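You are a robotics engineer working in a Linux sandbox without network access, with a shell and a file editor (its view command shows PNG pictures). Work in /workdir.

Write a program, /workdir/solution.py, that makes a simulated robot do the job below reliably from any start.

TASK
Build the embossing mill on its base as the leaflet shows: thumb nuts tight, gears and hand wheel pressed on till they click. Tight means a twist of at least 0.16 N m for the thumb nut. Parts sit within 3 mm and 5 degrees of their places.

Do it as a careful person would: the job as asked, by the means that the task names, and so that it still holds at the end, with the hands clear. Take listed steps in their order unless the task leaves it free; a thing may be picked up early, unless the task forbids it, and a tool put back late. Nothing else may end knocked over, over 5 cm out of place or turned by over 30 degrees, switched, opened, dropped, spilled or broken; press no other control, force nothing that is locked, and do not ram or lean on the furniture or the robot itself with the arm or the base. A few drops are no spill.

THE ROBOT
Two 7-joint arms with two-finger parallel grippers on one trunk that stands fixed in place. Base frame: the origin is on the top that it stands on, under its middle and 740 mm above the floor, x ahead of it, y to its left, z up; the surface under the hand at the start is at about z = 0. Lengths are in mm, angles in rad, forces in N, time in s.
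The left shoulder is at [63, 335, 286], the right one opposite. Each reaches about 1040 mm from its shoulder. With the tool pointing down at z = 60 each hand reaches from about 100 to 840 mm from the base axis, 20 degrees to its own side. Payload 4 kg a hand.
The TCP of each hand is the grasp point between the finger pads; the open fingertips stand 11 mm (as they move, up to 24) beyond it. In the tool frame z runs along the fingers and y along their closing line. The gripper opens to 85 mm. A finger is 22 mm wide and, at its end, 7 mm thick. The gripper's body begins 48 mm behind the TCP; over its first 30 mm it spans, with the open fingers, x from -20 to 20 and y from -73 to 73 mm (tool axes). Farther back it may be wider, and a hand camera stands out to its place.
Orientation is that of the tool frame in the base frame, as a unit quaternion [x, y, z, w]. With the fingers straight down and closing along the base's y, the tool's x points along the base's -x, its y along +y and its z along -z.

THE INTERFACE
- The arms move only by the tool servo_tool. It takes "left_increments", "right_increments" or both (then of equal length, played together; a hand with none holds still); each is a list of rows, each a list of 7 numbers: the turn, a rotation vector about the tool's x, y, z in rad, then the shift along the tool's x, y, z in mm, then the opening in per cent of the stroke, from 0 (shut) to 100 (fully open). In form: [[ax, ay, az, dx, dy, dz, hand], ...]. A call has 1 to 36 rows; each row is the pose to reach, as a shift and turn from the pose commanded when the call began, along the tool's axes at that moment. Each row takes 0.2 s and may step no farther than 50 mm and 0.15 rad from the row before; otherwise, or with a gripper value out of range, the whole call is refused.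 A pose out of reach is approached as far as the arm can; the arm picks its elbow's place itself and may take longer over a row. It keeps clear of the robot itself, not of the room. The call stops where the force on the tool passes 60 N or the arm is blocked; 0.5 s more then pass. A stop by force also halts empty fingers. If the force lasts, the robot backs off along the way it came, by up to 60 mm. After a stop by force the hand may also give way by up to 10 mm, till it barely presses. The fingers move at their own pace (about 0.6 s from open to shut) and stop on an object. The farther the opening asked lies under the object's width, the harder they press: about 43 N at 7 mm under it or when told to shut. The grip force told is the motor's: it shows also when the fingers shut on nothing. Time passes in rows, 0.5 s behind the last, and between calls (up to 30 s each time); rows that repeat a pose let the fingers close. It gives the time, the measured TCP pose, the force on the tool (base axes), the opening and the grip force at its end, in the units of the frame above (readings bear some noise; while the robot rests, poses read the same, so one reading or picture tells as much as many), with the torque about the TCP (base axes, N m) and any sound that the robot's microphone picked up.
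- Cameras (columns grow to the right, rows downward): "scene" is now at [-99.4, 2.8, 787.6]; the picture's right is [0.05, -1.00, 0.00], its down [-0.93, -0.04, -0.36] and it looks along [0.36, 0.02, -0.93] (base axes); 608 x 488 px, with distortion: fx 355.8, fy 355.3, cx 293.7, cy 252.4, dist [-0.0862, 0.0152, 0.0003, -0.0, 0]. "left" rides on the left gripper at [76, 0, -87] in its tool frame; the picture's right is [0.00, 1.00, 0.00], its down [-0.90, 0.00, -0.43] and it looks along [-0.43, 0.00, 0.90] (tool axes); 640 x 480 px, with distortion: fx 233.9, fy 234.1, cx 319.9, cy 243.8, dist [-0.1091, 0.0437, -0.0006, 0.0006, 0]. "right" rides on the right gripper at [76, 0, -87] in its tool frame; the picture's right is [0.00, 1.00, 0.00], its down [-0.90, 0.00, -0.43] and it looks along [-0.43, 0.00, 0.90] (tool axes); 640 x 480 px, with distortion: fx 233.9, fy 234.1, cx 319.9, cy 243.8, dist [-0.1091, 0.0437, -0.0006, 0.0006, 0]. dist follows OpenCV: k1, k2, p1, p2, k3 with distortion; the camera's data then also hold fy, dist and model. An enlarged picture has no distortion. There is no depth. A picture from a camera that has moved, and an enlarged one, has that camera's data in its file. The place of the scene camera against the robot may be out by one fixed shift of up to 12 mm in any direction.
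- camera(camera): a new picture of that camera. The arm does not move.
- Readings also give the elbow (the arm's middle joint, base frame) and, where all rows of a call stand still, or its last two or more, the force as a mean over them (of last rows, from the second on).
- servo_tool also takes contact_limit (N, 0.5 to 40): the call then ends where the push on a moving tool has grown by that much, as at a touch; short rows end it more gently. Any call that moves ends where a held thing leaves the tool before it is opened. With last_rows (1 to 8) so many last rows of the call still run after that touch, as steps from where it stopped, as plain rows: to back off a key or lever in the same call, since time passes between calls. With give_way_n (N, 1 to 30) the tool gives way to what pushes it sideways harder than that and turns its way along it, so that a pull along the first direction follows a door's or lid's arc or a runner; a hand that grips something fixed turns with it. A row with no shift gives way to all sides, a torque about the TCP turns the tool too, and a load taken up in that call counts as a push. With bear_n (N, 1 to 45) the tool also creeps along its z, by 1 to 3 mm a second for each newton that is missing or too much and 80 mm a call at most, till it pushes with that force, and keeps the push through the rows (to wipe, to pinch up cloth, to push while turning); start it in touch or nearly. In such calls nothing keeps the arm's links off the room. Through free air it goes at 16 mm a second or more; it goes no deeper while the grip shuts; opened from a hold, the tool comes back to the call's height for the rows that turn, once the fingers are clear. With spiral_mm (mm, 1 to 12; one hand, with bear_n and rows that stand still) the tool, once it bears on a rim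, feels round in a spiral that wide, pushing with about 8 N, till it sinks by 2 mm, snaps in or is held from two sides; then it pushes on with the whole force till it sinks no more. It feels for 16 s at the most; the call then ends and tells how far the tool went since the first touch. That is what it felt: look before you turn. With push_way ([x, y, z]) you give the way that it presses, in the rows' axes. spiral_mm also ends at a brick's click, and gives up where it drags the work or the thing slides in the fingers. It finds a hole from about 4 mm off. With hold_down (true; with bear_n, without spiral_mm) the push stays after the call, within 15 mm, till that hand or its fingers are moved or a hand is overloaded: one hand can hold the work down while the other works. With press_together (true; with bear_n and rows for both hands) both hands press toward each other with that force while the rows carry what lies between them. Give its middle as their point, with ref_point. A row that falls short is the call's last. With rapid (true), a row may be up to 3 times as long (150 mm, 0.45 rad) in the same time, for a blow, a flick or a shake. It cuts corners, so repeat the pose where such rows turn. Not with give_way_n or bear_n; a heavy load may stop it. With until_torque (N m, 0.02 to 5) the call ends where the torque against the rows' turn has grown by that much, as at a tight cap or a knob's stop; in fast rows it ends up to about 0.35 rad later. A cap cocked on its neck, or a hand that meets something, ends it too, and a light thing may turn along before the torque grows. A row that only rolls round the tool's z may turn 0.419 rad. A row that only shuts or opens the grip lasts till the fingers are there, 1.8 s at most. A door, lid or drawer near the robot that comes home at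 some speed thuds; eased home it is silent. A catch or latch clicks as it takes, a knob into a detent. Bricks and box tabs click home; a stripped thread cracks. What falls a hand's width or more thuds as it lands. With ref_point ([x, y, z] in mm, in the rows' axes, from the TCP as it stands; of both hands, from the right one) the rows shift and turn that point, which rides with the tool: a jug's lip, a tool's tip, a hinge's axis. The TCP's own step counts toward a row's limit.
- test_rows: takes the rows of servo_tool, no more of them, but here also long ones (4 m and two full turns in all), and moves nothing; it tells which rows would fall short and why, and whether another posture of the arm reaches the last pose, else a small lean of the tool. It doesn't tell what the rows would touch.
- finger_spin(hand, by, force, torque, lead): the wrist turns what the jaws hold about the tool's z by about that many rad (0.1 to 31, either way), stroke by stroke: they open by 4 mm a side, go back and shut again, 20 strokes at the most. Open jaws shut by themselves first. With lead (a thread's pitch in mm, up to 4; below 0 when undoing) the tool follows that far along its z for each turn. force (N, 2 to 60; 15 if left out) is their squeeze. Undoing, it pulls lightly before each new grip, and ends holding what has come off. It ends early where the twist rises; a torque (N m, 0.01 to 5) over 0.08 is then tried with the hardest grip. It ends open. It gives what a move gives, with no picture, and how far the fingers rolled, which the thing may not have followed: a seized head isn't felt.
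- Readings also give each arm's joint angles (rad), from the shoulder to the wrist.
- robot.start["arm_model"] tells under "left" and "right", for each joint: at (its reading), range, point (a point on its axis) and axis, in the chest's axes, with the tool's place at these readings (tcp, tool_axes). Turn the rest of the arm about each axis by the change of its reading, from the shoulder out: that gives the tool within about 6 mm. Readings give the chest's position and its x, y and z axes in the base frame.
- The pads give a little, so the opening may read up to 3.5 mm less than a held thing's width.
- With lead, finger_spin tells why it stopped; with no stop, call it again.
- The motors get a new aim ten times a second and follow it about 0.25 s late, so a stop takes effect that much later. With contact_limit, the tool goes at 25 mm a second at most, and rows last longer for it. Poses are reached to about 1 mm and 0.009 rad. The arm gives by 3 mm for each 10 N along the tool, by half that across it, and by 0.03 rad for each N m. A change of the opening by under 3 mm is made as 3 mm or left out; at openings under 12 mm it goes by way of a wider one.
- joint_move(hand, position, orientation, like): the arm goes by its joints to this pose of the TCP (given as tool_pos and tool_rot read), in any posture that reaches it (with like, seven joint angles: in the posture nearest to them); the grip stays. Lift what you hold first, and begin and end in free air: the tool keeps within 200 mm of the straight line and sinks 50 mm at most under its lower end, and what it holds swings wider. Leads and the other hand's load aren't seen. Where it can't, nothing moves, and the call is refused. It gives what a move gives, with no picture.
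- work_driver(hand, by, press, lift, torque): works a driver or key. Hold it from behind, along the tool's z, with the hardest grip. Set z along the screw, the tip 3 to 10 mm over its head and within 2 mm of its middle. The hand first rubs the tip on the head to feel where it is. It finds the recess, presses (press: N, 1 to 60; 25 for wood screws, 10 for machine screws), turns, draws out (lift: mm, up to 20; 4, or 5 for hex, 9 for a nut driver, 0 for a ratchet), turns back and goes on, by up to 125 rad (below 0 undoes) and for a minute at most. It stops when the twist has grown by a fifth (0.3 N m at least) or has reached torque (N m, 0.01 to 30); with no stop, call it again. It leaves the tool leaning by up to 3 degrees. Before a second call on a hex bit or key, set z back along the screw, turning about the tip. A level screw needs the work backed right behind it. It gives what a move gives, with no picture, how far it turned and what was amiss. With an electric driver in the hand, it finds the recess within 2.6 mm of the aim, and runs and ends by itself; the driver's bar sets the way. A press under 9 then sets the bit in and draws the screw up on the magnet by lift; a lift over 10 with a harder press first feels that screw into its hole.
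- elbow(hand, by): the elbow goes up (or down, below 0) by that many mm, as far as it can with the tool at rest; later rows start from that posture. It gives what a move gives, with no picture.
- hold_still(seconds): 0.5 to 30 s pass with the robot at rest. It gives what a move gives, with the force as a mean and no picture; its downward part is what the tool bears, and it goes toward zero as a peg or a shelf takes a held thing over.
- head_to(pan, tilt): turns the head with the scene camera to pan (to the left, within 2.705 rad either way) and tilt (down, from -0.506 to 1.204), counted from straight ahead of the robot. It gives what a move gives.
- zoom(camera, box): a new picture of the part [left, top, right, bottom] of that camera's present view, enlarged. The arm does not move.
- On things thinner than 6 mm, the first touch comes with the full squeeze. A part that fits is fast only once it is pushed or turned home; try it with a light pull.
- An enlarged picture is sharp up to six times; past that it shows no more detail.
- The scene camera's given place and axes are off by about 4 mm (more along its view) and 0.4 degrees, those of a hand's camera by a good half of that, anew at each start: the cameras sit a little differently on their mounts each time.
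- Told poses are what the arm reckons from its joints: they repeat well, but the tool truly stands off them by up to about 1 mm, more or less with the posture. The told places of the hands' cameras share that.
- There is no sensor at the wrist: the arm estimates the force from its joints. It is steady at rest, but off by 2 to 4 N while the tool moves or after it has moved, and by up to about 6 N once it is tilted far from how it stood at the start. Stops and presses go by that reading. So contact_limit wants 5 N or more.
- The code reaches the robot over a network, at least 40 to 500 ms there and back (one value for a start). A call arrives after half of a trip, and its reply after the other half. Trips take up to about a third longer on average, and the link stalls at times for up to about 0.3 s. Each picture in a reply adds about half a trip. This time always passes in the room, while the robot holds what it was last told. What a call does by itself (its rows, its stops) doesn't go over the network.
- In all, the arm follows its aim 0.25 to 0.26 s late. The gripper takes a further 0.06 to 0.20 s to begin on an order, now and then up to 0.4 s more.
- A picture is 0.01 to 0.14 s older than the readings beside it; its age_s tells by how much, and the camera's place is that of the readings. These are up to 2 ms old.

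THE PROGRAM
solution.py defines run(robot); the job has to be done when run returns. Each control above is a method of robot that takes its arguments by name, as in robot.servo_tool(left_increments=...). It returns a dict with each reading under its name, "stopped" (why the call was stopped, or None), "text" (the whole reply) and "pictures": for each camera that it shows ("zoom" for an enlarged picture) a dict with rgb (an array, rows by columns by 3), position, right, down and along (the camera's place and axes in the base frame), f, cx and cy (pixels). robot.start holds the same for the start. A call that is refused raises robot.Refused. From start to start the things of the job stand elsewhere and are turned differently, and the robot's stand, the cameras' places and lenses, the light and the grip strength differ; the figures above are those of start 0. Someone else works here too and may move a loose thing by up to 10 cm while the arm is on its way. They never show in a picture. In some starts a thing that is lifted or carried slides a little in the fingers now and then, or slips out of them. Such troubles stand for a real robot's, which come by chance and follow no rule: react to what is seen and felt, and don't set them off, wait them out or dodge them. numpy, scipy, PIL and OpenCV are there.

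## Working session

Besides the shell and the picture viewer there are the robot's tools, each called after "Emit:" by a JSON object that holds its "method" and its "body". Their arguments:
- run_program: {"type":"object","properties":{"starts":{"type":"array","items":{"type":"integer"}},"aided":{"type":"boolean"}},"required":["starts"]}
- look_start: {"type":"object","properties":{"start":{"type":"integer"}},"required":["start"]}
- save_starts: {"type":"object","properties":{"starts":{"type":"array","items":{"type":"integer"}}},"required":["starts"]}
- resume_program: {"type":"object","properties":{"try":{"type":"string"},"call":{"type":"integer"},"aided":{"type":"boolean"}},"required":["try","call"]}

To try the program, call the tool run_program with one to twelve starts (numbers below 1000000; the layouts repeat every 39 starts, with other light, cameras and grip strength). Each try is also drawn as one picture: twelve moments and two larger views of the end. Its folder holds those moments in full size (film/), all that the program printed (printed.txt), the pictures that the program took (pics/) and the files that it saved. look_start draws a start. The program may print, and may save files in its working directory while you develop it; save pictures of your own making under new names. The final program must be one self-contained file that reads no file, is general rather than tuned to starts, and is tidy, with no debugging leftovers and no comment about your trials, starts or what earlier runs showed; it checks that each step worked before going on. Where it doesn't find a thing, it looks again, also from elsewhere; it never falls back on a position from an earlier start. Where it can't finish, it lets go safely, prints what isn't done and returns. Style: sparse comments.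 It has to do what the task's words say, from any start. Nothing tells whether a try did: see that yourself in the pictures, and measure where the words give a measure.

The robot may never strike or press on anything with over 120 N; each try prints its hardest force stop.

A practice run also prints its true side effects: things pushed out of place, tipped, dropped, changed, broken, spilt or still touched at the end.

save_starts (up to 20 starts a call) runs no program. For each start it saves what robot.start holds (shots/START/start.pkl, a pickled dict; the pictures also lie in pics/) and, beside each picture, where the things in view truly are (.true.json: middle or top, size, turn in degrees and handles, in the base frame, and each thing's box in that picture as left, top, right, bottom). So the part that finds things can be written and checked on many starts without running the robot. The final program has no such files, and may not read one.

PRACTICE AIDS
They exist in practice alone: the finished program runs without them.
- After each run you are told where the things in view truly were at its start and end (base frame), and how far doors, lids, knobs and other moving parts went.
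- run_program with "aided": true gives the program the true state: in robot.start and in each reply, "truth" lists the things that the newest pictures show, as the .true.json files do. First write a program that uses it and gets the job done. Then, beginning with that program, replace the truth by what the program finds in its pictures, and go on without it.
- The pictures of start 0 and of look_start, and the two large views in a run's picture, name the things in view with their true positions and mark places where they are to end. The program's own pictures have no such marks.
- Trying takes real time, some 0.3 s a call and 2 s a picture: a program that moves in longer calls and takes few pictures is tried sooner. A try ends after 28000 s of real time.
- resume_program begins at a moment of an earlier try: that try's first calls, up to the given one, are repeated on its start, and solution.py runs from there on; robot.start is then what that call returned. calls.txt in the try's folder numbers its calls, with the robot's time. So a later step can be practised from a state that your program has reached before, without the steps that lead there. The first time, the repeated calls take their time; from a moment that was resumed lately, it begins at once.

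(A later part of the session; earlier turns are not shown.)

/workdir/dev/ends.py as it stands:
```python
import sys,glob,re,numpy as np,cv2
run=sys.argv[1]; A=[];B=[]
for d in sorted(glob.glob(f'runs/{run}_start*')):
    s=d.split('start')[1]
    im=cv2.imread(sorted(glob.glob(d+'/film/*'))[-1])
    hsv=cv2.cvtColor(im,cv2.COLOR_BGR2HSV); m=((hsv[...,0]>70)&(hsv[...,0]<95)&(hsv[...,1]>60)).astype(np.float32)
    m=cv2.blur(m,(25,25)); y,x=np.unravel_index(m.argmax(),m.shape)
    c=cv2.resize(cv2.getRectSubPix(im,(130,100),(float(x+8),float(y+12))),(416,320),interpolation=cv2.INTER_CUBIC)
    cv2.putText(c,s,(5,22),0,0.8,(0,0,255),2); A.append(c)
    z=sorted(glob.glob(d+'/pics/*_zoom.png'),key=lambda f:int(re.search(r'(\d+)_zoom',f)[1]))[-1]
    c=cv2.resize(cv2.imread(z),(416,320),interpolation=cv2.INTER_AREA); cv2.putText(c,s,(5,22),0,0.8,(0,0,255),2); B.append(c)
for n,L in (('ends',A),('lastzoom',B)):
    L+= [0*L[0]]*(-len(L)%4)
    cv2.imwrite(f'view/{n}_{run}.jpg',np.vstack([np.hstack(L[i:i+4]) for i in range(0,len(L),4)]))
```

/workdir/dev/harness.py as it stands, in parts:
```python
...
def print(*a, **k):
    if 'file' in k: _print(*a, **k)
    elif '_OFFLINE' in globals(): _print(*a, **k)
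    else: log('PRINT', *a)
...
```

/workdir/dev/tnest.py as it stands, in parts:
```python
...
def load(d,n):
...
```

Emit:
{"method": "run_program", "body": {"starts": [261,262,263,264,265,266,267,268,269,270,271,272]}}

```text
start 261: the program ran to its end; ended at 1786 s after 560 calls; force stops 0; side effects: none; picture: runs/050_start261/film.png
truly, at the start (base frame, mm): side cheek middle [115.0, 23.0, 20.0], turned 56.0 degrees; side cheek middle [206.0, 341.0, 20.0], turned -1.0 degrees; white bearing middle [398.0, 329.0, 20.0], turned -116.0 degrees; white bearing middle [301.0, 463.0, 20.0], turned 43.0 degrees; black bearing middle [308.0, 231.0, 9.0], turned 111.0 degrees; black bearing middle [103.0, 224.0, 9.0], turned -179.0 degrees; pressure pad middle [540.0, 313.0, 4.0], turned -114.0 degrees; pressure pad middle [239.0, 134.0, 4.0], turned 68.0 degrees; feed table middle [503.0, 210.0, 28.0], turned -90.0 degrees; feed table middle [568.0, 434.0, 28.0], turned -22.0 degrees; plain roller middle [416.0, 25.0, 22.0], turned -171.0 degrees; patterned roller middle [487.0, 39.0, 22.0], turned -173.0 degrees; top bridge middle [391.0, -342.0, 16.0], turned -168.0 degrees; thumb nut middle [238.0, -320.0, 9.0], turned 130.0 degrees; thumb nut middle [389.0, -225.0, 9.0], turned -169.0 degrees; thumb nut middle [392.0, -450.0, 9.0], turned 146.0 degrees
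truly, at the end (base frame, mm): side cheek middle [298.0, 81.0, 34.0], turned -90.0 degrees; side cheek middle [298.0, -59.0, 34.0], turned -90.0 degrees; white bearing middle [298.0, 81.0, 74.0], turned -90.0 degrees; white bearing middle [298.0, -60.0, 74.0], turned 90.0 degrees; black bearing middle [298.0, 81.0, 103.0], turned 90.0 degrees; black bearing middle [298.0, -59.0, 103.0], turned -90.0 degrees; pressure pad middle [298.0, 81.0, 115.0], turned -90.0 degrees; pressure pad middle [298.0, -60.0, 115.0], turned 90.0 degrees; feed table middle [248.0, 10.0, 42.0], turned -90.0 degrees; feed table middle [348.0, 10.0, 42.0], turned -90.0 degrees; plain roller middle [298.0, -3.0, 54.0], turned 180.0 degrees; patterned roller middle [298.0, 6.0, 93.0], turned -180.0 degrees; top bridge middle [298.0, 9.0, 135.0], turned -90.0 degrees; thumb nut middle [268.0, -60.0, 137.0], turned 130.0 degrees; thumb nut middle [268.0, 80.0, 137.0], turned -166.0 degrees; thumb nut middle [328.0, 80.0, 137.0], turned 146.0 degrees
The mill is built.

start 262: the program ran to its end; ended at 1848 s after 615 calls; force stops 0; side effects: none; picture: runs/050_start262/film.png
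truly, at the start (base frame, mm): side cheek middle [170.0, 175.0, 20.0], turned 55.0 degrees; side cheek middle [133.0, 97.0, 20.0], turned 118.0 degrees; white bearing middle [158.0, 267.0, 20.0], turned 42.0 degrees; white bearing middle [253.0, 440.0, 20.0], turned 7.0 degrees; black bearing middle [302.0, 311.0, 9.0], turned 75.0 degrees; black bearing middle [420.0, 274.0, 9.0], turned 171.0 degrees; pressure pad middle [340.0, 458.0, 4.0], turned -74.0 degrees; pressure pad middle [257.0, 598.0, 4.0], turned 79.0 degrees; feed table middle [666.0, 413.0, 28.0], turned -79.0 degrees; feed table middle [458.0, 511.0, 28.0], turned 135.0 degrees; plain roller middle [435.0, 73.0, 22.0], turned -170.0 degrees; patterned roller middle [506.0, 88.0, 22.0], turned -172.0 degrees; top bridge middle [560.0, -262.0, 16.0], turned -46.0 degrees; thumb nut middle [109.0, -243.0, 9.0], turned 114.0 degrees; thumb nut middle [366.0, -243.0, 9.0], turned 151.0 degrees; thumb nut middle [215.0, -194.0, 9.0], turned 175.0 degrees
truly, at the end (base frame, mm): side cheek middle [298.0, 40.0, 34.0], turned 90.0 degrees; side cheek middle [298.0, 181.0, 34.0], turned 90.0 degrees; white bearing middle [299.0, 40.0, 74.0], turned 90.0 degrees; white bearing middle [298.0, 181.0, 74.0], turned 90.0 degrees; black bearing middle [299.0, 40.0, 103.0], turned 90.0 degrees; black bearing middle [299.0, 181.0, 103.0], turned 90.0 degrees; pressure pad middle [299.0, 40.0, 115.0], turned -90.0 degrees; pressure pad middle [299.0, 180.0, 115.0], turned 90.0 degrees; feed table middle [248.0, 110.0, 42.0], turned -90.0 degrees; feed table middle [348.0, 111.0, 42.0], turned 90.0 degrees; plain roller middle [298.0, 97.0, 54.0], turned -180.0 degrees; patterned roller middle [298.0, 106.0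, 93.0], turned -179.0 degrees; top bridge middle [298.0, 110.0, 135.0], turned -90.0 degrees; thumb nut middle [268.0, 40.0, 137.0], turned 113.0 degrees; thumb nut middle [328.0, 40.0, 137.0], turned 151.0 degrees; thumb nut middle [268.0, 180.0, 137.0], turned 174.0 degrees
the fingers did not close on the pressure pad; trying again
The mill is built.

start 263: the program ran to its end; ended at 1698 s after 554 calls; force stops 0; side effects: none; picture: runs/050_start263/film.png
truly, at the start (base frame, mm): side cheek middle [183.0, 42.0, 20.0], turned 153.0 degrees; side cheek middle [539.0, 404.0, 20.0], turned 93.0 degrees; white bearing middle [189.0, 292.0, 20.0], turned 2.0 degrees; white bearing middle [141.0, 416.0, 20.0], turned 177.0 degrees; black bearing middle [400.0, 270.0, 9.0], turned -98.0 degrees; black bearing middle [351.0, 411.0, 9.0], turned 90.0 degrees; pressure pad middle [466.0, 521.0, 4.0], turned -41.0 degrees; pressure pad middle [248.0, 577.0, 4.0], turned -66.0 degrees; feed table middle [495.0, 316.0, 28.0], turned -85.0 degrees; feed table middle [667.0, 387.0, 28.0], turned -6.0 degrees; plain roller middle [437.0, 95.0, 22.0], turned -175.0 degrees; patterned roller middle [509.0, 104.0, 22.0], turned -177.0 degrees; top bridge middle [420.0, -162.0, 16.0], turned -153.0 degrees; thumb nut middle [302.0, -50.0, 9.0], turned 143.0 degrees; thumb nut middle [430.0, -53.0, 9.0], turned 61.0 degrees; thumb nut middle [279.0, -343.0, 9.0], turned 65.0 degrees
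truly, at the end (base frame, mm): side cheek middle [298.0, 40.0, 34.0], turned 90.0 degrees; side cheek middle [298.0, 181.0, 34.0], turned 90.0 degrees; white bearing middle [298.0, 181.0, 74.0], turned 90.0 degrees; white bearing middle [298.0, 40.0, 74.0], turned 90.0 degrees; black bearing middle [298.0, 181.0, 103.0], turned -90.0 degrees; black bearing middle [298.0, 41.0, 103.0], turned 90.0 degrees; pressure pad middle [298.0, 40.0, 115.0], turned -90.0 degrees; pressure pad middle [298.0, 180.0, 115.0], turned -90.0 degrees; feed table middle [348.0, 111.0, 42.0], turned -90.0 degrees; feed table middle [248.0, 109.0, 42.0], turned 90.0 degrees; plain roller middle [298.0, 97.0, 54.0], turned -1.0 degrees; patterned roller middle [298.0, 106.0, 93.0], turned -180.0 degrees; top bridge middle [298.0, 110.0, 135.0], turned -90.0 degrees; thumb nut middle [268.0, 180.0, 137.0], turned 143.0 degrees; thumb nut middle [328.0, 40.0, 137.0], turned 60.0 degrees; thumb nut middle [268.0, 40.0, 137.0], turned 71.0 degrees
The mill is built.

start 264: the program ran to its end; ended at 2166 s after 748 calls; force stops 0; side effects: none; picture: runs/050_start264/film.png
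truly, at the start (base frame, mm): side cheek middle [291.0, -80.0, 20.0], turned -84.0 degrees; side cheek middle [288.0, 233.0, 20.0], turned 154.0 degrees; white bearing middle [357.0, 127.0, 20.0], turned -89.0 degrees; white bearing middle [100.0, 185.0, 20.0], turned -154.0 degrees; black bearing middle [173.0, -180.0, 9.0], turned -13.0 degrees; black bearing middle [351.0, 7.0, 9.0], turned 98.0 degrees; pressure pad middle [246.0, 56.0, 4.0], turned 1.0 degrees; pressure pad middle [452.0, 184.0, 4.0], turned 145.0 degrees; feed table middle [464.0, 62.0, 28.0], turned -78.0 degrees; feed table middle [652.0, 143.0, 28.0], turned 78.0 degrees; plain roller middle [430.0, -201.0, 22.0], turned -179.0 degrees; patterned roller middle [502.0, -197.0, 22.0], turned 179.0 degrees; top bridge middle [436.0, -463.0, 16.0], turned 1.0 degrees; thumb nut middle [193.0, -459.0, 9.0], turned 30.0 degrees; thumb nut middle [303.0, -504.0, 9.0], turned -82.0 degrees; thumb nut middle [253.0, -314.0, 9.0], turned 1.0 degrees
truly, at the end (base frame, mm): side cheek middle [298.0, -119.0, 34.0], turned -90.0 degrees; side cheek middle [297.0, -259.0, 34.0], turned 90.0 degrees; white bearing middle [298.0, -119.0, 74.0], turned -90.0 degrees; white bearing middle [297.0, -260.0, 74.0], turned -90.0 degrees; black bearing middle [297.0, -260.0, 103.0], turned 90.0 degrees; black bearing middle [298.0, -119.0, 103.0], turned 90.0 degrees; pressure pad middle [297.0, -260.0, 115.0], turned 89.0 degrees; pressure pad middle [297.0, -119.0, 115.0], turned 90.0 degrees; feed table middle [348.0, -190.0, 42.0], turned -90.0 degrees; feed table middle [248.0, -190.0, 42.0], turned 90.0 degrees; plain roller middle [298.0, -203.0, 54.0], turned -2.0 degrees; patterned roller middle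 [298.0, -194.0, 93.0], turned -179.0 degrees; top bridge middle [298.0, -189.0, 135.0], turned 90.0 degrees; thumb nut middle [268.0, -120.0, 137.0], turned -144.0 degrees; thumb nut middle [328.0, -120.0, 137.0], turned -80.0 degrees; thumb nut middle [328.0, -260.0, 137.0], turned -7.0 degrees
the black bearing left the fingers; trying again
the top bridge left the fingers; trying again
the thumb nut left the fingers; trying again
the hand wheel has slid too far in the fingers; trying again
The mill is built.

start 265: the program ran to its end; ended at 2038 s after 662 calls; force stops 0; side effects: none; picture: runs/050_start265/film.png
truly, at the start (base frame, mm): side cheek middle [284.0, 88.0, 20.0], turned 54.0 degrees; side cheek middle [396.0, 188.0, 20.0], turned 116.0 degrees; white bearing middle [309.0, 280.0, 20.0], turned 0.0 degrees; white bearing middle [450.0, 349.0, 20.0], turned -108.0 degrees; black bearing middle [492.0, -13.0, 9.0], turned 58.0 degrees; black bearing middle [107.0, 125.0, 9.0], turned 76.0 degrees; pressure pad middle [155.0, 229.0, 4.0], turned 104.0 degrees; pressure pad middle [192.0, 134.0, 4.0], turned -3.0 degrees; feed table middle [490.0, 182.0, 28.0], turned -97.0 degrees; feed table middle [608.0, 251.0, 28.0], turned 137.0 degrees; plain roller middle [406.0, -177.0, 22.0], turned -174.0 degrees; patterned roller middle [478.0, -167.0, 22.0], turned -176.0 degrees; top bridge middle [510.0, -506.0, 16.0], turned -29.0 degrees; thumb nut middle [139.0, -41.0, 9.0], turned 140.0 degrees; thumb nut middle [627.0, -347.0, 9.0], turned -177.0 degrees; thumb nut middle [277.0, -200.0, 9.0], turned 107.0 degrees
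truly, at the end (base frame, mm): side cheek middle [299.0, -160.0, 34.0], turned 90.0 degrees; side cheek middle [298.0, -19.0, 34.0], turned 90.0 degrees; white bearing middle [299.0, -159.0, 74.0], turned -90.0 degrees; white bearing middle [298.0, -19.0, 74.0], turned -90.0 degrees; black bearing middle [298.0, -19.0, 103.0], turned 90.0 degrees; black bearing middle [299.0, -160.0, 103.0], turned -90.0 degrees; pressure pad middle [298.0, -19.0, 115.0], turned 90.0 degrees; pressure pad middle [298.0, -160.0, 115.0], turned -90.0 degrees; feed table middle [348.0, -90.0, 42.0], turned -90.0 degrees; feed table middle [248.0, -90.0, 42.0], turned 90.0 degrees; plain roller middle [299.0, -103.0, 54.0], turned -179.0 degrees; patterned roller middle [299.0, -94.0, 93.0], turned -179.0 degrees; top bridge middle [298.0, -90.0, 135.0], turned -90.0 degrees; thumb nut middle [328.0, -20.0, 137.0], turned 138.0 degrees; thumb nut middle [328.0, -160.0, 137.0], turned -169.0 degrees; thumb nut middle [268.0, -160.0, 137.0], turned 111.0 degrees
the fingers did not close on the side cheek; trying again
the pressure pad left the fingers; trying again
the pressure pad left the fingers; trying again
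The mill is built.

start 266: the program ran to its end; ended at 2328 s after 697 calls; force stops 0; side effects: none; picture: runs/050_start266/film.png
truly, at the start (base frame, mm): side cheek middle [253.0, -136.0, 20.0], turned -93.0 degrees; side cheek middle [162.0, 418.0, 20.0], turned -56.0 degrees; white bearing middle [409.0, 318.0, 20.0], turned -135.0 degrees; white bearing middle [157.0, 103.0, 20.0], turned 55.0 degrees; black bearing middle [168.0, 341.0, 9.0], turned 112.0 degrees; black bearing middle [173.0, 260.0, 9.0], turned 87.0 degrees; pressure pad middle [56.0, 101.0, 4.0], turned -111.0 degrees; pressure pad middle [301.0, 315.0, 4.0], turned -86.0 degrees; feed table middle [428.0, 226.0, 28.0], turned -10.0 degrees; feed table middle [581.0, 352.0, 28.0], turned -2.0 degrees; plain roller middle [422.0, 35.0, 22.0], turned -159.0 degrees; patterned roller middle [488.0, 64.0, 22.0], turned -161.0 degrees; top bridge middle [614.0, -309.0, 16.0], turned 36.0 degrees; thumb nut middle [305.0, -243.0, 9.0], turned 94.0 degrees; thumb nut middle [479.0, -138.0, 9.0], turned 101.0 degrees; thumb nut middle [346.0, -164.0, 9.0], turned -73.0 degrees
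truly, at the end (base frame, mm): side cheek middle [298.0, 81.0, 34.0], turned -90.0 degrees; side cheek middle [298.0, -60.0, 34.0], turned -90.0 degrees; white bearing middle [299.0, -60.0, 74.0], turned -90.0 degrees; white bearing middle [298.0, 81.0, 74.0], turned 90.0 degrees; black bearing middle [298.0, 81.0, 103.0], turned 90.0 degrees; black bearing middle [299.0, -59.0, 103.0], turned 90.0 degrees; pressure pad middle [299.0, -60.0, 115.0], turned 90.0 degrees; pressure pad middle [298.0, 81.0, 115.0], turned 90.0 degrees; feed table middle [348.0, 10.0, 42.0], turned -90.0 degrees; feed table middle [248.0, 10.0, 42.0], turned -90.0 degrees; plain roller middle [298.0, -3.0, 54.0], turned -180.0 degrees; patterned roller middle [299.0, 6.0, 93.0], turned -179.0 degrees; top bridge middle [297.0, 11.0, 135.0], turned 90.0 degrees; thumb nut middle [328.0, -60.0, 137.0], turned 96.0 degrees; thumb nut middle [328.0, 80.0, 137.0], turned 108.0 degrees; thumb nut middle [268.0, 80.0, 137.0], turned -73.0 degrees
the black bearing left the fingers; trying again
the pressure pad left the fingers; trying again
the right arm has no free way; trying another way
the pressure pad left the fingers; trying again
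The mill is built.

start 267: the program ran to its end; ended at 2345 s after 872 calls; force stops 0; side effects: none; picture: runs/050_start267/film.png
truly, at the start (base frame, mm): side cheek middle [95.0, 45.0, 20.0], turned 49.0 degrees; side cheek middle [62.0, 440.0, 20.0], turned -68.0 degrees; white bearing middle [277.0, 479.0, 20.0], turned 71.0 degrees; white bearing middle [249.0, 311.0, 20.0], turned -19.0 degrees; black bearing middle [18.0, 240.0, 9.0], turned -116.0 degrees; black bearing middle [263.0, 400.0, 9.0], turned 82.0 degrees; pressure pad middle [268.0, 548.0, 4.0], turned -87.0 degrees; pressure pad middle [594.0, 466.0, 4.0], turned 92.0 degrees; feed table middle [409.0, 392.0, 28.0], turned 83.0 degrees; feed table middle [509.0, 576.0, 28.0], turned 59.0 degrees; plain roller middle [376.0, 186.0, 22.0], turned 176.0 degrees; patterned roller middle [449.0, 184.0, 22.0], turned 174.0 degrees; top bridge middle [384.0, -141.0, 16.0], turned 80.0 degrees; thumb nut middle [203.0, 7.0, 9.0], turned -12.0 degrees; thumb nut middle [122.0, -170.0, 9.0], turned -38.0 degrees; thumb nut middle [373.0, 5.0, 9.0], turned 103.0 degrees
truly, at the end (base frame, mm): side cheek middle [248.0, 90.0, 34.0], turned 90.0 degrees; side cheek middle [247.0, 231.0, 34.0], turned -90.0 degrees; white bearing middle [248.0, 91.0, 74.0], turned 90.0 degrees; white bearing middle [248.0, 231.0, 74.0], turned -90.0 degrees; black bearing middle [248.0, 91.0, 103.0], turned 90.0 degrees; pressure pad middle [248.0, 91.0, 115.0], turned -90.0 degrees; pressure pad middle [248.0, 231.0, 115.0], turned 90.0 degrees; feed table middle [298.0, 160.0, 42.0], turned 90.0 degrees; feed table middle [198.0, 160.0, 42.0], turned 90.0 degrees; plain roller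 middle [248.0, 147.0, 54.0], turned -180.0 degrees; patterned roller middle [248.0, 156.0, 93.0], turned -179.0 degrees; top bridge middle [248.0, 160.0, 135.0], turned 90.0 degrees; thumb nut middle [278.0, 90.0, 137.0], turned -11.0 degrees; thumb nut middle [278.0, 230.0, 137.0], turned -37.0 degrees; thumb nut middle [218.0, 230.0, 137.0], turned 118.0 degrees; thumb nut middle [218.0, 90.0, 137.0], turned 75.0 degrees
the plain roller left the fingers; trying again
the plain roller left the fingers; trying again
the black bearing left the fingers; trying again
the right arm has no free way; trying again
the right arm has no free way; trying again
the right arm has no free way; trying again
the right hand has no room; trying again
The mill is built.

start 268: the program ran to its end; ended at 1902 s after 560 calls; force stops 0; side effects: none; picture: runs/050_start268/film.png
truly, at the start (base frame, mm): side cheek middle [276.0, 80.0, 20.0], turned 143.0 degrees; side cheek middle [201.0, 160.0, 20.0], turned -92.0 degrees; white bearing middle [165.0, 205.0, 20.0], turned -95.0 degrees; white bearing middle [359.0, 243.0, 20.0], turned 29.0 degrees; black bearing middle [159.0, 377.0, 9.0], turned -87.0 degrees; black bearing middle [145.0, -85.0, 9.0], turned -146.0 degrees; pressure pad middle [559.0, 237.0, 4.0], turned 104.0 degrees; pressure pad middle [344.0, 379.0, 4.0], turned -110.0 degrees; feed table middle [400.0, 94.0, 28.0], turned -19.0 degrees; feed table middle [561.0, 348.0, 28.0], turned -151.0 degrees; plain roller middle [411.0, -75.0, 22.0], turned -178.0 degrees; patterned roller middle [484.0, -69.0, 22.0], turned -179.0 degrees; top bridge middle [529.0, -405.0, 16.0], turned 7.0 degrees; thumb nut middle [315.0, -234.0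, 9.0], turned -118.0 degrees; thumb nut middle [310.0, -406.0, 9.0], turned -143.0 degrees; thumb nut middle [386.0, -489.0, 9.0], turned 15.0 degrees
truly, at the end (base frame, mm): side cheek middle [298.0, -19.0, 34.0], turned 90.0 degrees; side cheek middle [299.0, -160.0, 34.0], turned -90.0 degrees; white bearing middle [299.0, -160.0, 74.0], turned -90.0 degrees; white bearing middle [298.0, -19.0, 74.0], turned 90.0 degrees; black bearing middle [299.0, -160.0, 103.0], turned -90.0 degrees; black bearing middle [298.0, -19.0, 103.0], turned -90.0 degrees; pressure pad middle [298.0, -19.0, 115.0], turned 90.0 degrees; pressure pad middle [299.0, -159.0, 115.0], turned -90.0 degrees; feed table middle [348.0, -90.0, 42.0], turned -90.0 degrees; feed table middle [248.0, -90.0, 42.0], turned 90.0 degrees; plain roller middle [298.0, -103.0, 54.0], turned -179.0 degrees; patterned roller middle [299.0, -94.0, 93.0], turned -179.0 degrees; top bridge middle [299.0, -90.0, 135.0], turned 90.0 degrees; thumb nut middle [328.0, -160.0, 137.0], turned -118.0 degrees; thumb nut middle [268.0, -20.0, 137.0], turned -142.0 degrees; thumb nut middle [328.0, -20.0, 137.0], turned 16.0 degrees
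The mill is built.

start 269: the program ran to its end; ended at 2754 s after 1137 calls; force stops 0; side effects: mill gear1 on the floor; picture: runs/050_start269/film.png
truly, at the start (base frame, mm): side cheek middle [298.0, 192.0, 20.0], turned -63.0 degrees; side cheek middle [477.0, 389.0, 20.0], turned 179.0 degrees; white bearing middle [94.0, 58.0, 20.0], turned 89.0 degrees; white bearing middle [103.0, 223.0, 20.0], turned 29.0 degrees; black bearing middle [165.0, -43.0, 9.0], turned 129.0 degrees; black bearing middle [343.0, 49.0, 9.0], turned -172.0 degrees; pressure pad middle [385.0, 239.0, 4.0], turned 23.0 degrees; pressure pad middle [538.0, 255.0, 4.0], turned 6.0 degrees; feed table middle [423.0, 89.0, 28.0], turned -89.0 degrees; feed table middle [354.0, 370.0, 28.0], turned -32.0 degrees; plain roller middle [421.0, -167.0, 22.0], turned -168.0 degrees; patterned roller middle [491.0, -149.0, 22.0], turned -169.0 degrees; top bridge middle [541.0, -430.0, 16.0], turned -68.0 degrees; thumb nut middle [250.0, -288.0, 9.0], turned 23.0 degrees; thumb nut middle [135.0, -486.0, 9.0], turned 18.0 degrees; thumb nut middle [304.0, -214.0, 9.0], turned -24.0 degrees
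truly, at the end (base frame, mm): side cheek middle [298.0, -160.0, 34.0], turned -90.0 degrees; side cheek middle [298.0, -19.0, 34.0], turned 90.0 degrees; white bearing middle [298.0, -20.0, 74.0], turned 90.0 degrees; white bearing middle [298.0, -161.0, 74.0], turned 90.0 degrees; black bearing middle [299.0, -160.0, 103.0], turned -90.0 degrees; black bearing middle [298.0, -20.0, 103.0], turned -90.0 degrees; pressure pad middle [297.0, -20.0, 115.0], turned -90.0 degrees; pressure pad middle [299.0, -160.0, 115.0], turned 89.0 degrees; feed table middle [348.0, -90.0, 42.0], turned -90.0 degrees; feed table middle [248.0, -90.0, 42.0], turned -90.0 degrees; plain roller middle [298.0, -104.0, 54.0], turned -180.0 degrees; patterned roller middle [298.0, -97.0, 93.0], turned -179.0 degrees; top bridge middle [298.0, -90.0, 135.0], turned -90.0 degrees; thumb nut middle [328.0, -20.0, 137.0], turned 16.0 degrees; thumb nut middle [328.0, -160.0, 137.0], turned 18.0 degrees; thumb nut middle [268.0, -160.0, 137.0], turned -17.0 degrees
the black bearing left the fingers; trying again
the black bearing left the fingers; trying again
the right arm fell short: None; trying another way
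the pressure pad left the fingers; trying again
the yellow gear left the fingers; trying again
Stopped: no yellow gear is to be found.
Not fitted: 1 x yellow gear, 1 x blue gear, 1 x hand wheel.

start 270: the program ran to its end; ended at 1867 s after 638 calls; force stops 0; side effects: none; picture: runs/050_start270/film.png
truly, at the start (base frame, mm): side cheek middle [171.0, 328.0, 20.0], turned 17.0 degrees; side cheek middle [479.0, 475.0, 20.0], turned 131.0 degrees; white bearing middle [143.0, -33.0, 20.0], turned -162.0 degrees; white bearing middle [275.0, 320.0, 20.0], turned -52.0 degrees; black bearing middle [385.0, 154.0, 9.0], turned -2.0 degrees; black bearing middle [289.0, 211.0, 9.0], turned 111.0 degrees; pressure pad middle [123.0, 78.0, 4.0], turned 119.0 degrees; pressure pad middle [374.0, 295.0, 4.0], turned -133.0 degrees; feed table middle [484.0, 207.0, 28.0], turned -100.0 degrees; feed table middle [514.0, 346.0, 28.0], turned -129.0 degrees; plain roller middle [437.0, -5.0, 22.0], turned -175.0 degrees; patterned roller middle [509.0, 4.0, 22.0], turned -177.0 degrees; top bridge middle [505.0, -302.0, 16.0], turned -87.0 degrees; thumb nut middle [323.0, -182.0, 9.0], turned -17.0 degrees; thumb nut middle [393.0, -216.0, 9.0], turned -112.0 degrees; thumb nut middle [346.0, -363.0, 9.0], turned -28.0 degrees
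truly, at the end (base frame, mm): side cheek middle [299.0, -60.0, 34.0], turned 90.0 degrees; side cheek middle [298.0, 81.0, 34.0], turned 90.0 degrees; white bearing middle [298.0, 81.0, 74.0], turned -90.0 degrees; white bearing middle [299.0, -60.0, 74.0], turned -90.0 degrees; black bearing middle [299.0, -60.0, 103.0], turned -90.0 degrees; black bearing middle [298.0, 81.0, 103.0], turned 90.0 degrees; pressure pad middle [298.0, 81.0, 115.0], turned 90.0 degrees; pressure pad middle [298.0, -59.0, 115.0], turned -90.0 degrees; feed table middle [348.0, 10.0, 42.0], turned -90.0 degrees; feed table middle [248.0, 10.0, 42.0], turned -90.0 degrees; plain roller middle [298.0, -3.0, 54.0], turned -178.0 degrees; patterned roller middle [298.0, 6.0, 93.0], turned -179.0 degrees; top bridge middle [298.0, 9.0, 135.0], turned -90.0 degrees; thumb nut middle [328.0, 80.0, 137.0], turned -11.0 degrees; thumb nut middle [268.0, 80.0, 137.0], turned -108.0 degrees; thumb nut middle [328.0, -60.0, 137.0], turned -25.0 degrees
the feed table left the fingers; trying again
the side cheek left the fingers; trying again
the fingers did not close on the white bearing; trying again
The mill is built.

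start 271: the program ran to its end; ended at 1925 s after 653 calls; force stops 1, the hardest at 73 N; side effects: none; picture: runs/050_start271/film.png
truly, at the start (base frame, mm): side cheek middle [179.0, 291.0, 20.0], turned 141.0 degrees; side cheek middle [410.0, 569.0, 20.0], turned -162.0 degrees; white bearing middle [329.0, 401.0, 20.0], turned -156.0 degrees; white bearing middle [320.0, 306.0, 20.0], turned 130.0 degrees; black bearing middle [394.0, 50.0, 9.0], turned -2.0 degrees; pressure pad middle [347.0, 485.0, 4.0], turned -111.0 degrees; pressure pad middle [572.0, 460.0, 4.0], turned 137.0 degrees; feed table middle [473.0, 357.0, 28.0], turned -109.0 degrees; feed table middle [569.0, 583.0, 28.0], turned 162.0 degrees; plain roller middle [437.0, 146.0, 22.0], turned -175.0 degrees; patterned roller middle [509.0, 155.0, 22.0], turned -177.0 degrees; top bridge middle [545.0, -183.0, 16.0], turned 105.0 degrees; thumb nut middle [376.0, -126.0, 9.0], turned -35.0 degrees; thumb nut middle [311.0, -74.0, 9.0], turned -52.0 degrees; thumb nut middle [346.0, 26.0, 9.0], turned -171.0 degrees; thumb nut middle [288.0, -275.0, 9.0], turned -111.0 degrees
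truly, at the end (base frame, mm): side cheek middle [298.0, 231.0, 34.0], turned 90.0 degrees; side cheek middle [298.0, 90.0, 34.0], turned -90.0 degrees; white bearing middle [298.0, 91.0, 74.0], turned -90.0 degrees; white bearing middle [298.0, 231.0, 74.0], turned 90.0 degrees; black bearing middle [298.0, 91.0, 103.0], turned -90.0 degrees; black bearing middle [298.0, 231.0, 103.0], turned -90.0 degrees; pressure pad middle [298.0, 231.0, 115.0], turned -90.0 degrees; pressure pad middle [298.0, 91.0, 115.0], turned 90.0 degrees; feed table middle [348.0, 160.0, 42.0], turned -90.0 degrees; feed table middle [248.0, 160.0, 42.0], turned 90.0 degrees; plain roller middle [298.0, 147.0, 54.0], turned -179.0 degrees; patterned roller middle [298.0, 156.0, 93.0], turned -180.0 degrees; top bridge middle [298.0, 160.0, 135.0], turned 90.0 degrees; thumb nut middle [268.0, 230.0, 137.0], turned -46.0 degrees; thumb nut middle [268.0, 90.0, 137.0], turned -52.0 degrees; thumb nut middle [328.0, 230.0, 137.0], turned -169.0 degrees
the right arm fell short: None; trying again
the right arm fell short: stopped in row 2 (right hand): the force on the tool passed its limit at 73 N (the readings are from after the stop); the commanded pose is now the measured one; trying again
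The mill is built.

start 272: the program ran to its end; ended at 1951 s after 728 calls; force stops 0; side effects: none; picture: runs/050_start272/film.png
truly, at the start (base frame, mm): side cheek middle [162.0, 421.0, 20.0], turned 179.0 degrees; side cheek middle [174.0, 253.0, 20.0], turned 173.0 degrees; white bearing middle [339.0, 618.0, 20.0], turned -30.0 degrees; white bearing middle [132.0, 632.0, 20.0], turned 28.0 degrees; black bearing middle [368.0, 305.0, 9.0], turned 4.0 degrees; black bearing middle [305.0, 328.0, 9.0], turned -146.0 degrees; pressure pad middle [562.0, 616.0, 4.0], turned 127.0 degrees; pressure pad middle [481.0, 347.0, 4.0], turned 4.0 degrees; feed table middle [256.0, 467.0, 28.0], turned -1.0 degrees; feed table middle [513.0, 458.0, 28.0], turned -162.0 degrees; plain roller middle [435.0, 191.0, 22.0], turned -175.0 degrees; patterned roller middle [507.0, 201.0, 22.0], turned -176.0 degrees; top bridge middle [502.0, -290.0, 16.0], turned 34.0 degrees; thumb nut middle [291.0, -87.0, 9.0], turned -17.0 degrees; thumb nut middle [503.0, 17.0, 9.0], turned 85.0 degrees; thumb nut middle [119.0, -85.0, 9.0], turned -134.0 degrees
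truly, at the end (base frame, mm): side cheek middle [298.0, 231.0, 34.0], turned 90.0 degrees; side cheek middle [299.0, 90.0, 34.0], turned 90.0 degrees; white bearing middle [299.0, 231.0, 74.0], turned -90.0 degrees; white bearing middle [299.0, 91.0, 74.0], turned 90.0 degrees; black bearing middle [298.0, 91.0, 103.0], turned -90.0 degrees; black bearing middle [298.0, 231.0, 103.0], turned -90.0 degrees; pressure pad middle [297.0, 231.0, 115.0], turned 90.0 degrees; pressure pad middle [298.0, 91.0, 115.0], turned 90.0 degrees; feed table middle [248.0, 160.0, 42.0], turned -89.0 degrees; feed table middle [348.0, 160.0, 42.0], turned -89.0 degrees; plain roller middle [298.0, 147.0, 54.0], turned -180.0 degrees; patterned roller middle [298.0, 156.0, 93.0], turned -179.0 degrees; top bridge middle [298.0, 160.0, 135.0], turned 90.0 degrees; thumb nut middle [268.0, 230.0, 137.0], turned -17.0 degrees; thumb nut middle [328.0, 90.0, 137.0], turned 83.0 degrees; thumb nut middle [268.0, 90.0, 137.0], turned -135.0 degrees
the side cheek has slid too far in the fingers; trying again
the black bearing left the fingers; trying again
the pressure pad left the fingers; trying again
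the thumb nut is not on its seat; trying again
the fingers did not close on the yellow gear; trying again
The mill is built.
```

```bash
cd /workdir && cmp solution.py bak/final_cand_050.py && cp solution.py bak/final_050.py && OMP_NUM_THREADS=1 python3 dev/ends.py 050; ls runs/050_start271 runs/050_start271/pics | head -20; cat runs/050_start271/printed.txt; cat dev/pm.py; head -5 runs/050_start271/calls.txt; grep -v "servo_tool$\|zoom$" runs/050_start271/calls.txt | head -50
```

```text
runs/050_start271:
calls.txt
film
film.png
pics
printed.txt
solution.py

runs/050_start271/pics:
000_left.json
000_left.png
000_right.json
000_right.png
000_scene.json
000_scene.png
001_zoom.json
001_zoom.png
002_zoom.json
002_zoom.png
003_zoom.json
the right arm fell short: None; trying again
the right arm fell short: stopped in row 2 (right hand): the force on the tool passed its limit at 73 N (the readings are from after the stop); the commanded pose is now the measured one; trying again
The mill is built.
import sys,cv2,numpy as np
cols=int(sys.argv[1]); L=[]
for a in sys.argv[2:]:
    r,ns=a.split(':')
    for n in ns.split(','):
        import glob
        f=[f for f in (f'runs/{r}/pics/{int(n):03d}_zoom.png',) ][0]
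        c=cv2.resize(cv2.imread(f),(420,320),interpolation=cv2.INTER_AREA); cv2.putText(c,n,(5,22),0,0.8,(0,0,255),2); L.append(c)
L+=[0*L[0]]*(-len(L)%cols)
cv2.imwrite('view/a.jpg',np.vstack([np.hstack(L[i:i+cols]) for i in range(0,len(L),cols)]))
1 0.1 s zoom
2 1.5 s zoom
3 1.7 s zoom
4 5.7 s servo_tool
5 8.4 s servo_tool
346 695.1 s finger_spin
348 750.5 s finger_spin
350 812.5 s finger_spin
352 827.7 s finger_spin
368 899.3 s finger_spin
370 953.5 s finger_spin
372 1008.3 s finger_spin
374 1025.5 s finger_spin
376 1039.3 s finger_spin
392 1110.4 s finger_spin
394 1165.4 s finger_spin
396 1228.3 s finger_spin
398 1243.6 s finger_spin
424 1358.8 s finger_spin
426 1413.6 s finger_spin
428 1475.3 s finger_spin
430 1490.8 s finger_spin
439 1512.3 s finger_spin
441 1528.3 s finger_spin
451 1561.5 s finger_spin
452 1573.0 s finger_spin
462 1597.6 s finger_spin
464 1613.6 s finger_spin
473 1637.0 s finger_spin
475 1653.6 s finger_spin
```

View /workdir/view/ends_050.jpg

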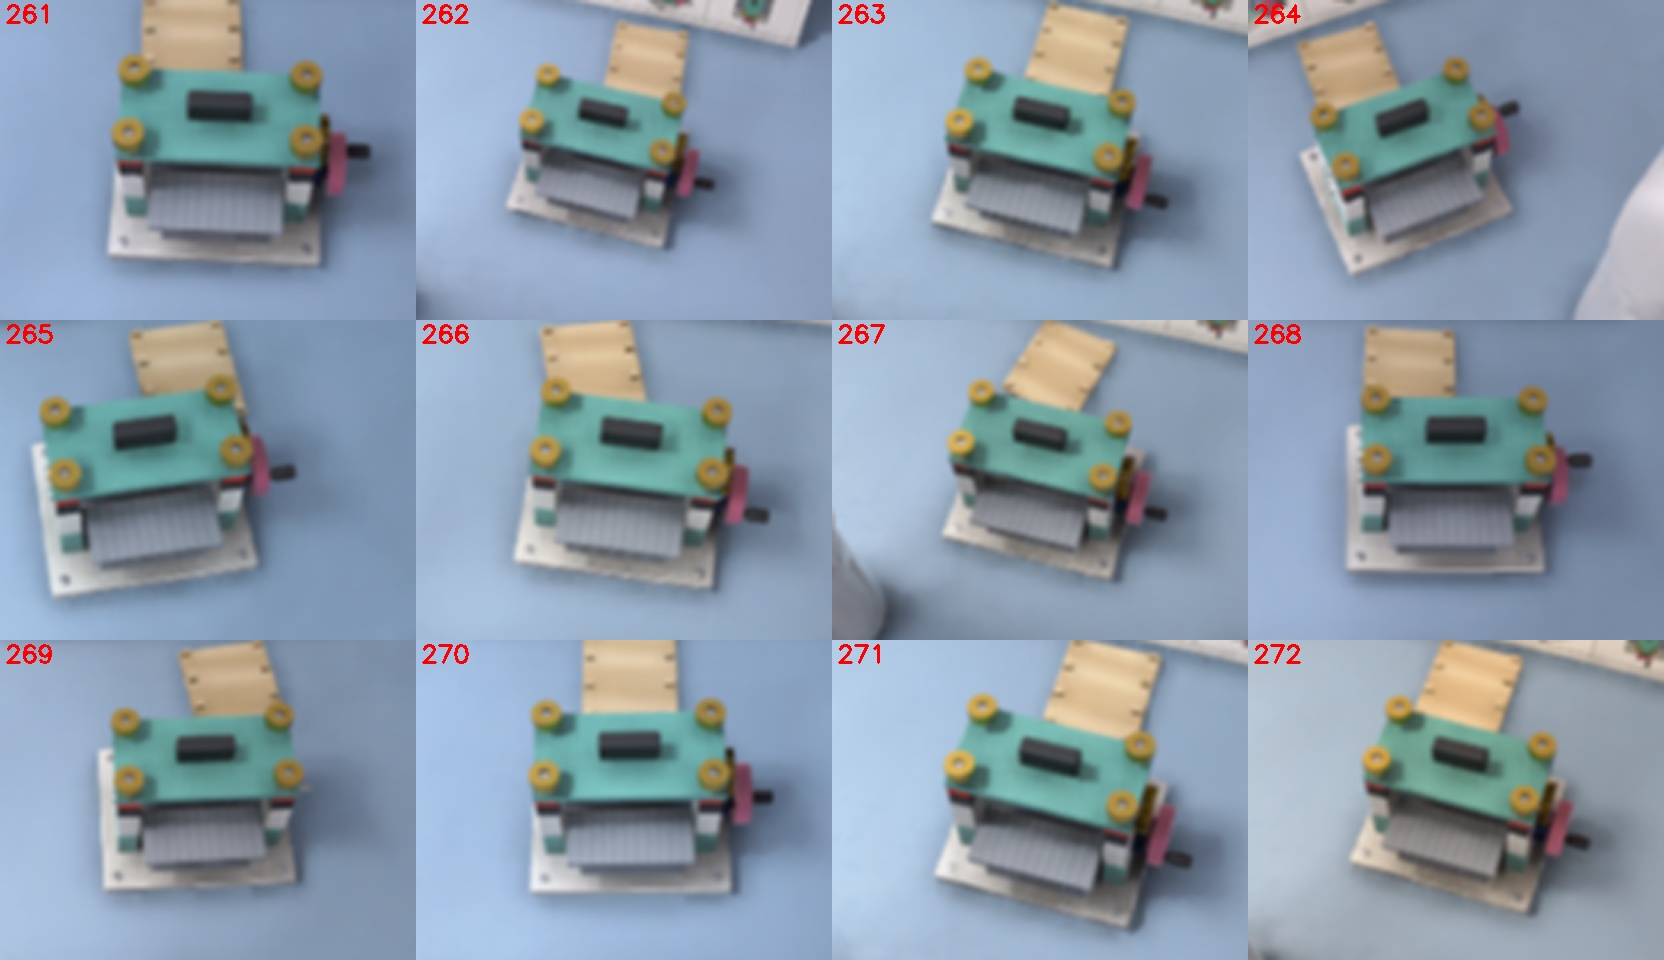

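View /workdir/view/lastzoom_050.jpg

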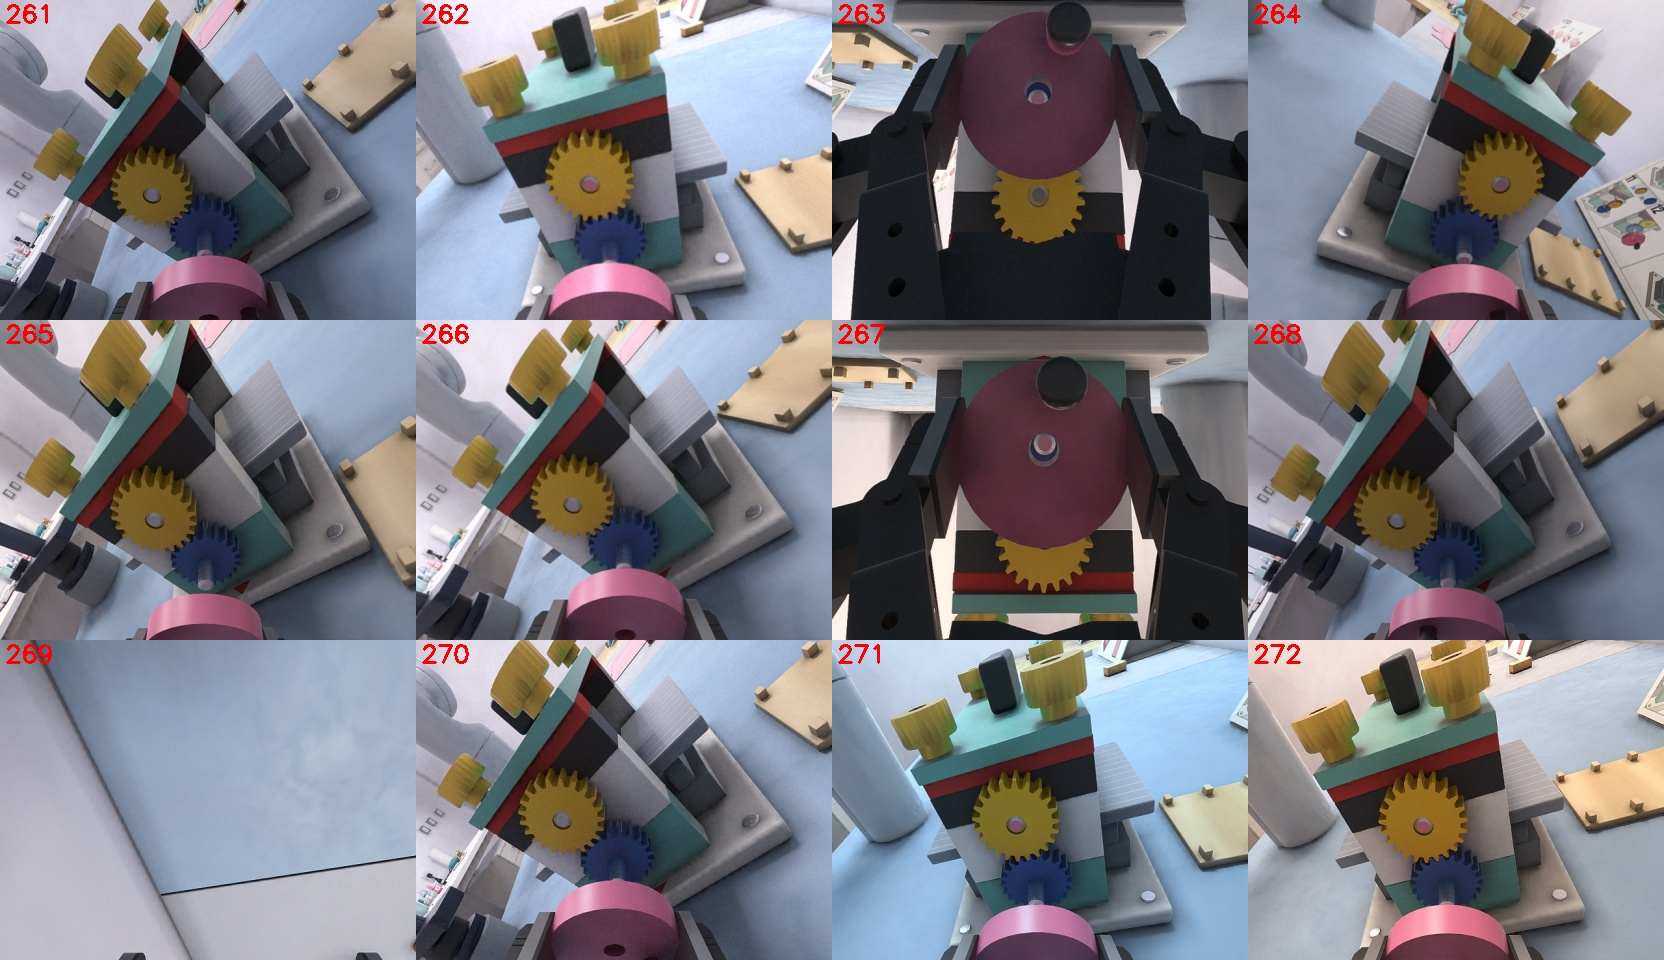

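```bash
cd /workdir && cat > dev/zl.py <<'EOF'
import sys, json, glob, numpy as np
d = 'runs/' + sys.argv[1]; lo, hi = int(sys.argv[2]), int(sys.argv[3])
calls = [l.split() for l in open(d + '/calls.txt')]
files = sorted(glob.glob(d + '/pics/*_zoom.json'), key=lambda f: int(f.split('/')[-1].split('_')[0]))
zooms = [c for c in calls if c[3] == 'zoom']
print(len(files), len(zooms))
for c, f in zip(zooms, files):
    if lo <= int(c[0]) <= hi:
        j = json.load(open(f)); print(c[0], c[1], f.split('/')[-1][:4], np.round(j['position']), np.round(j['along'], 2))
EOF
cat runs/050_start271/pics/003_zoom.json | head -c 500; echo; python3 dev/zl.py 050_start271 476 660; awk 'NF>4' runs/050_start271/calls.txt | head
```

```text
{"position": [-95.9, 18.6, 792.2], "right": [0.2784, -0.9605, 0.0], "down": [-0.8682, -0.2516, -0.4276], "along": [0.4107, 0.119, -0.904], "f": 310.2, "cx": 292.7, "cy": 252.3, "age_s": 0.046}
161 161
477 1654.7 532_ [327.  42. 280.] [-0.33  0.27 -0.9 ]
489 1678.0 544_ [232. -63. 167.] [ 0.08  0.71 -0.7 ]
493 1684.8 548_ [229. -64.  82.] [ 0.09  0.71 -0.7 ]
499 1694.7 554_ [336. -34. 187.] [-0.29  0.69 -0.66]
500 1695.7 555_ [336. -34. 187.] [-0.29  0.69 -0.66]
519 1724.2 574_ [ 466. -114.  166.] [-0.21 -0.68 -0.7 ]
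523 1730.4 578_ [ 462. -113.   82.] [-0.21 -0.68 -0.7 ]
532 1741.1 588_ [442.  42. 625.] [ 0.66  0.44 -0.6 ]
534 1750.6 590_ [451. -43. 712.] [ 0.81  0.33 -0.48]
541 1760.8 597_ [472. -31. 111.] [-0.51 -0.49 -0.71]
549 1770.3 605_ [436. -33. 326.] [-0.22 -0.37 -0.9 ]
550 1771.1 606_ [436. -33. 325.] [-0.22 -0.37 -0.9 ]
552 1772.6 608_ [481. -33. 325.] [-0.22 -0.37 -0.9 ]
554 1774.3 610_ [414.   6. 326.] [-0.22 -0.37 -0.9 ]
556 1775.9 612_ [414. -72. 326.] [-0.22 -0.37 -0.9 ]
560 1789.8 616_ [481. -75. 184.] [-0.55 -0.16 -0.82]
564 1796.2 620_ [482. -75.  98.] [-0.56 -0.17 -0.81]
577 1815.8 633_ [354. -69. 118.] [-0.39  0.81 -0.44]
578 1816.1 634_ [354. -69. 118.] [-0.39  0.81 -0.44]
603 1857.0 660_ [182. 204. 165.] [-0.47 -0.53 -0.7 ]
607 1863.2 664_ [178. 208.  80.] [-0.46 -0.55 -0.7 ]
618 1882.5 675_ [325. -51. 154.] [-0.19  0.7  -0.69]
619 1882.8 676_ [325. -51. 154.] [-0.19  0.7  -0.69]
```

```bash
cd /workdir && sed -n 519,545p runs/050_start271/calls.txt; ls runs/050_start271/film; ls runs/050_start271/pics | sed -n '1,2000p' | grep -v zoom | head -20; python3 dev/pm.py 3 050_start271:574,578,588,590,597,605
```

```text
519 1724.2 s zoom
520 1727.7 s servo_tool
521 1729.0 s servo_tool
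522 1730.2 s servo_tool
523 1730.4 s zoom
524 1732.4 s servo_tool
525 1733.7 s servo_tool
526 1734.9 s servo_tool
527 1736.1 s servo_tool
528 1737.2 s servo_tool
529 1738.5 s servo_tool
530 1739.9 s servo_tool
531 1741.0 s servo_tool
532 1741.1 s zoom
533 1750.5 s servo_tool
534 1750.6 s zoom
535 1751.8 s servo_tool
536 1754.9 s servo_tool
537 1755.9 s servo_tool
538 1757.2 s servo_tool
539 1759.2 s servo_tool
540 1760.6 s servo_tool
541 1760.8 s zoom
542 1761.7 s servo_tool
543 1764.0 s servo_tool
544 1765.0 s servo_tool
545 1766.2 s servo_tool
00_0s.png
01_40s.png
02_105s.png
03_150s.png
04_221s.png
05_329s.png
06_530s.png
07_812s.png
08_1165s.png
09_1364s.png
10_1654s.png
11_1925s.png
000_left.json
000_left.png
000_right.json
000_right.png
000_scene.json
000_scene.png
```

View /workdir/view/a.jpg

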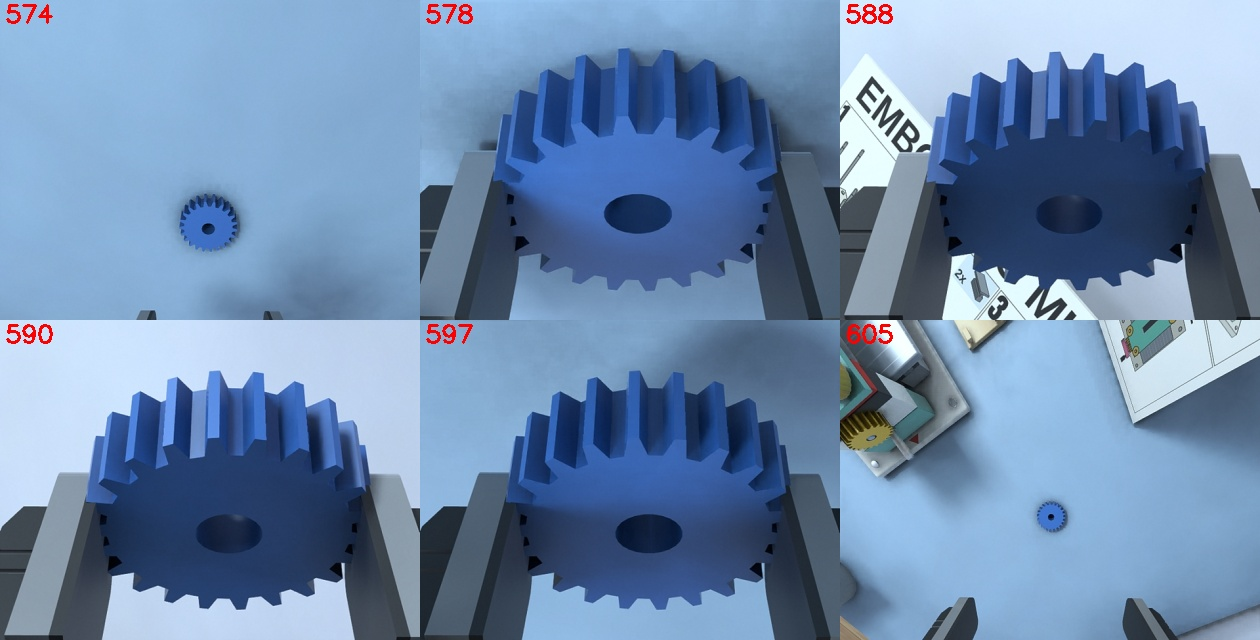

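```bash
cd /workdir && cat > solution.py <<'EOF'
import pickle
def run(robot):
    pickle.dump({k: v for k, v in robot.start.items() if k != 'pictures'}, open('start.pkl', 'wb'))
    print(robot.start['text'][:900])
    r = robot.hold_still(seconds=0.5)
    print(r['text'][:900])
    robot.camera(camera='scene')
EOF
```

```text
(no output)
```

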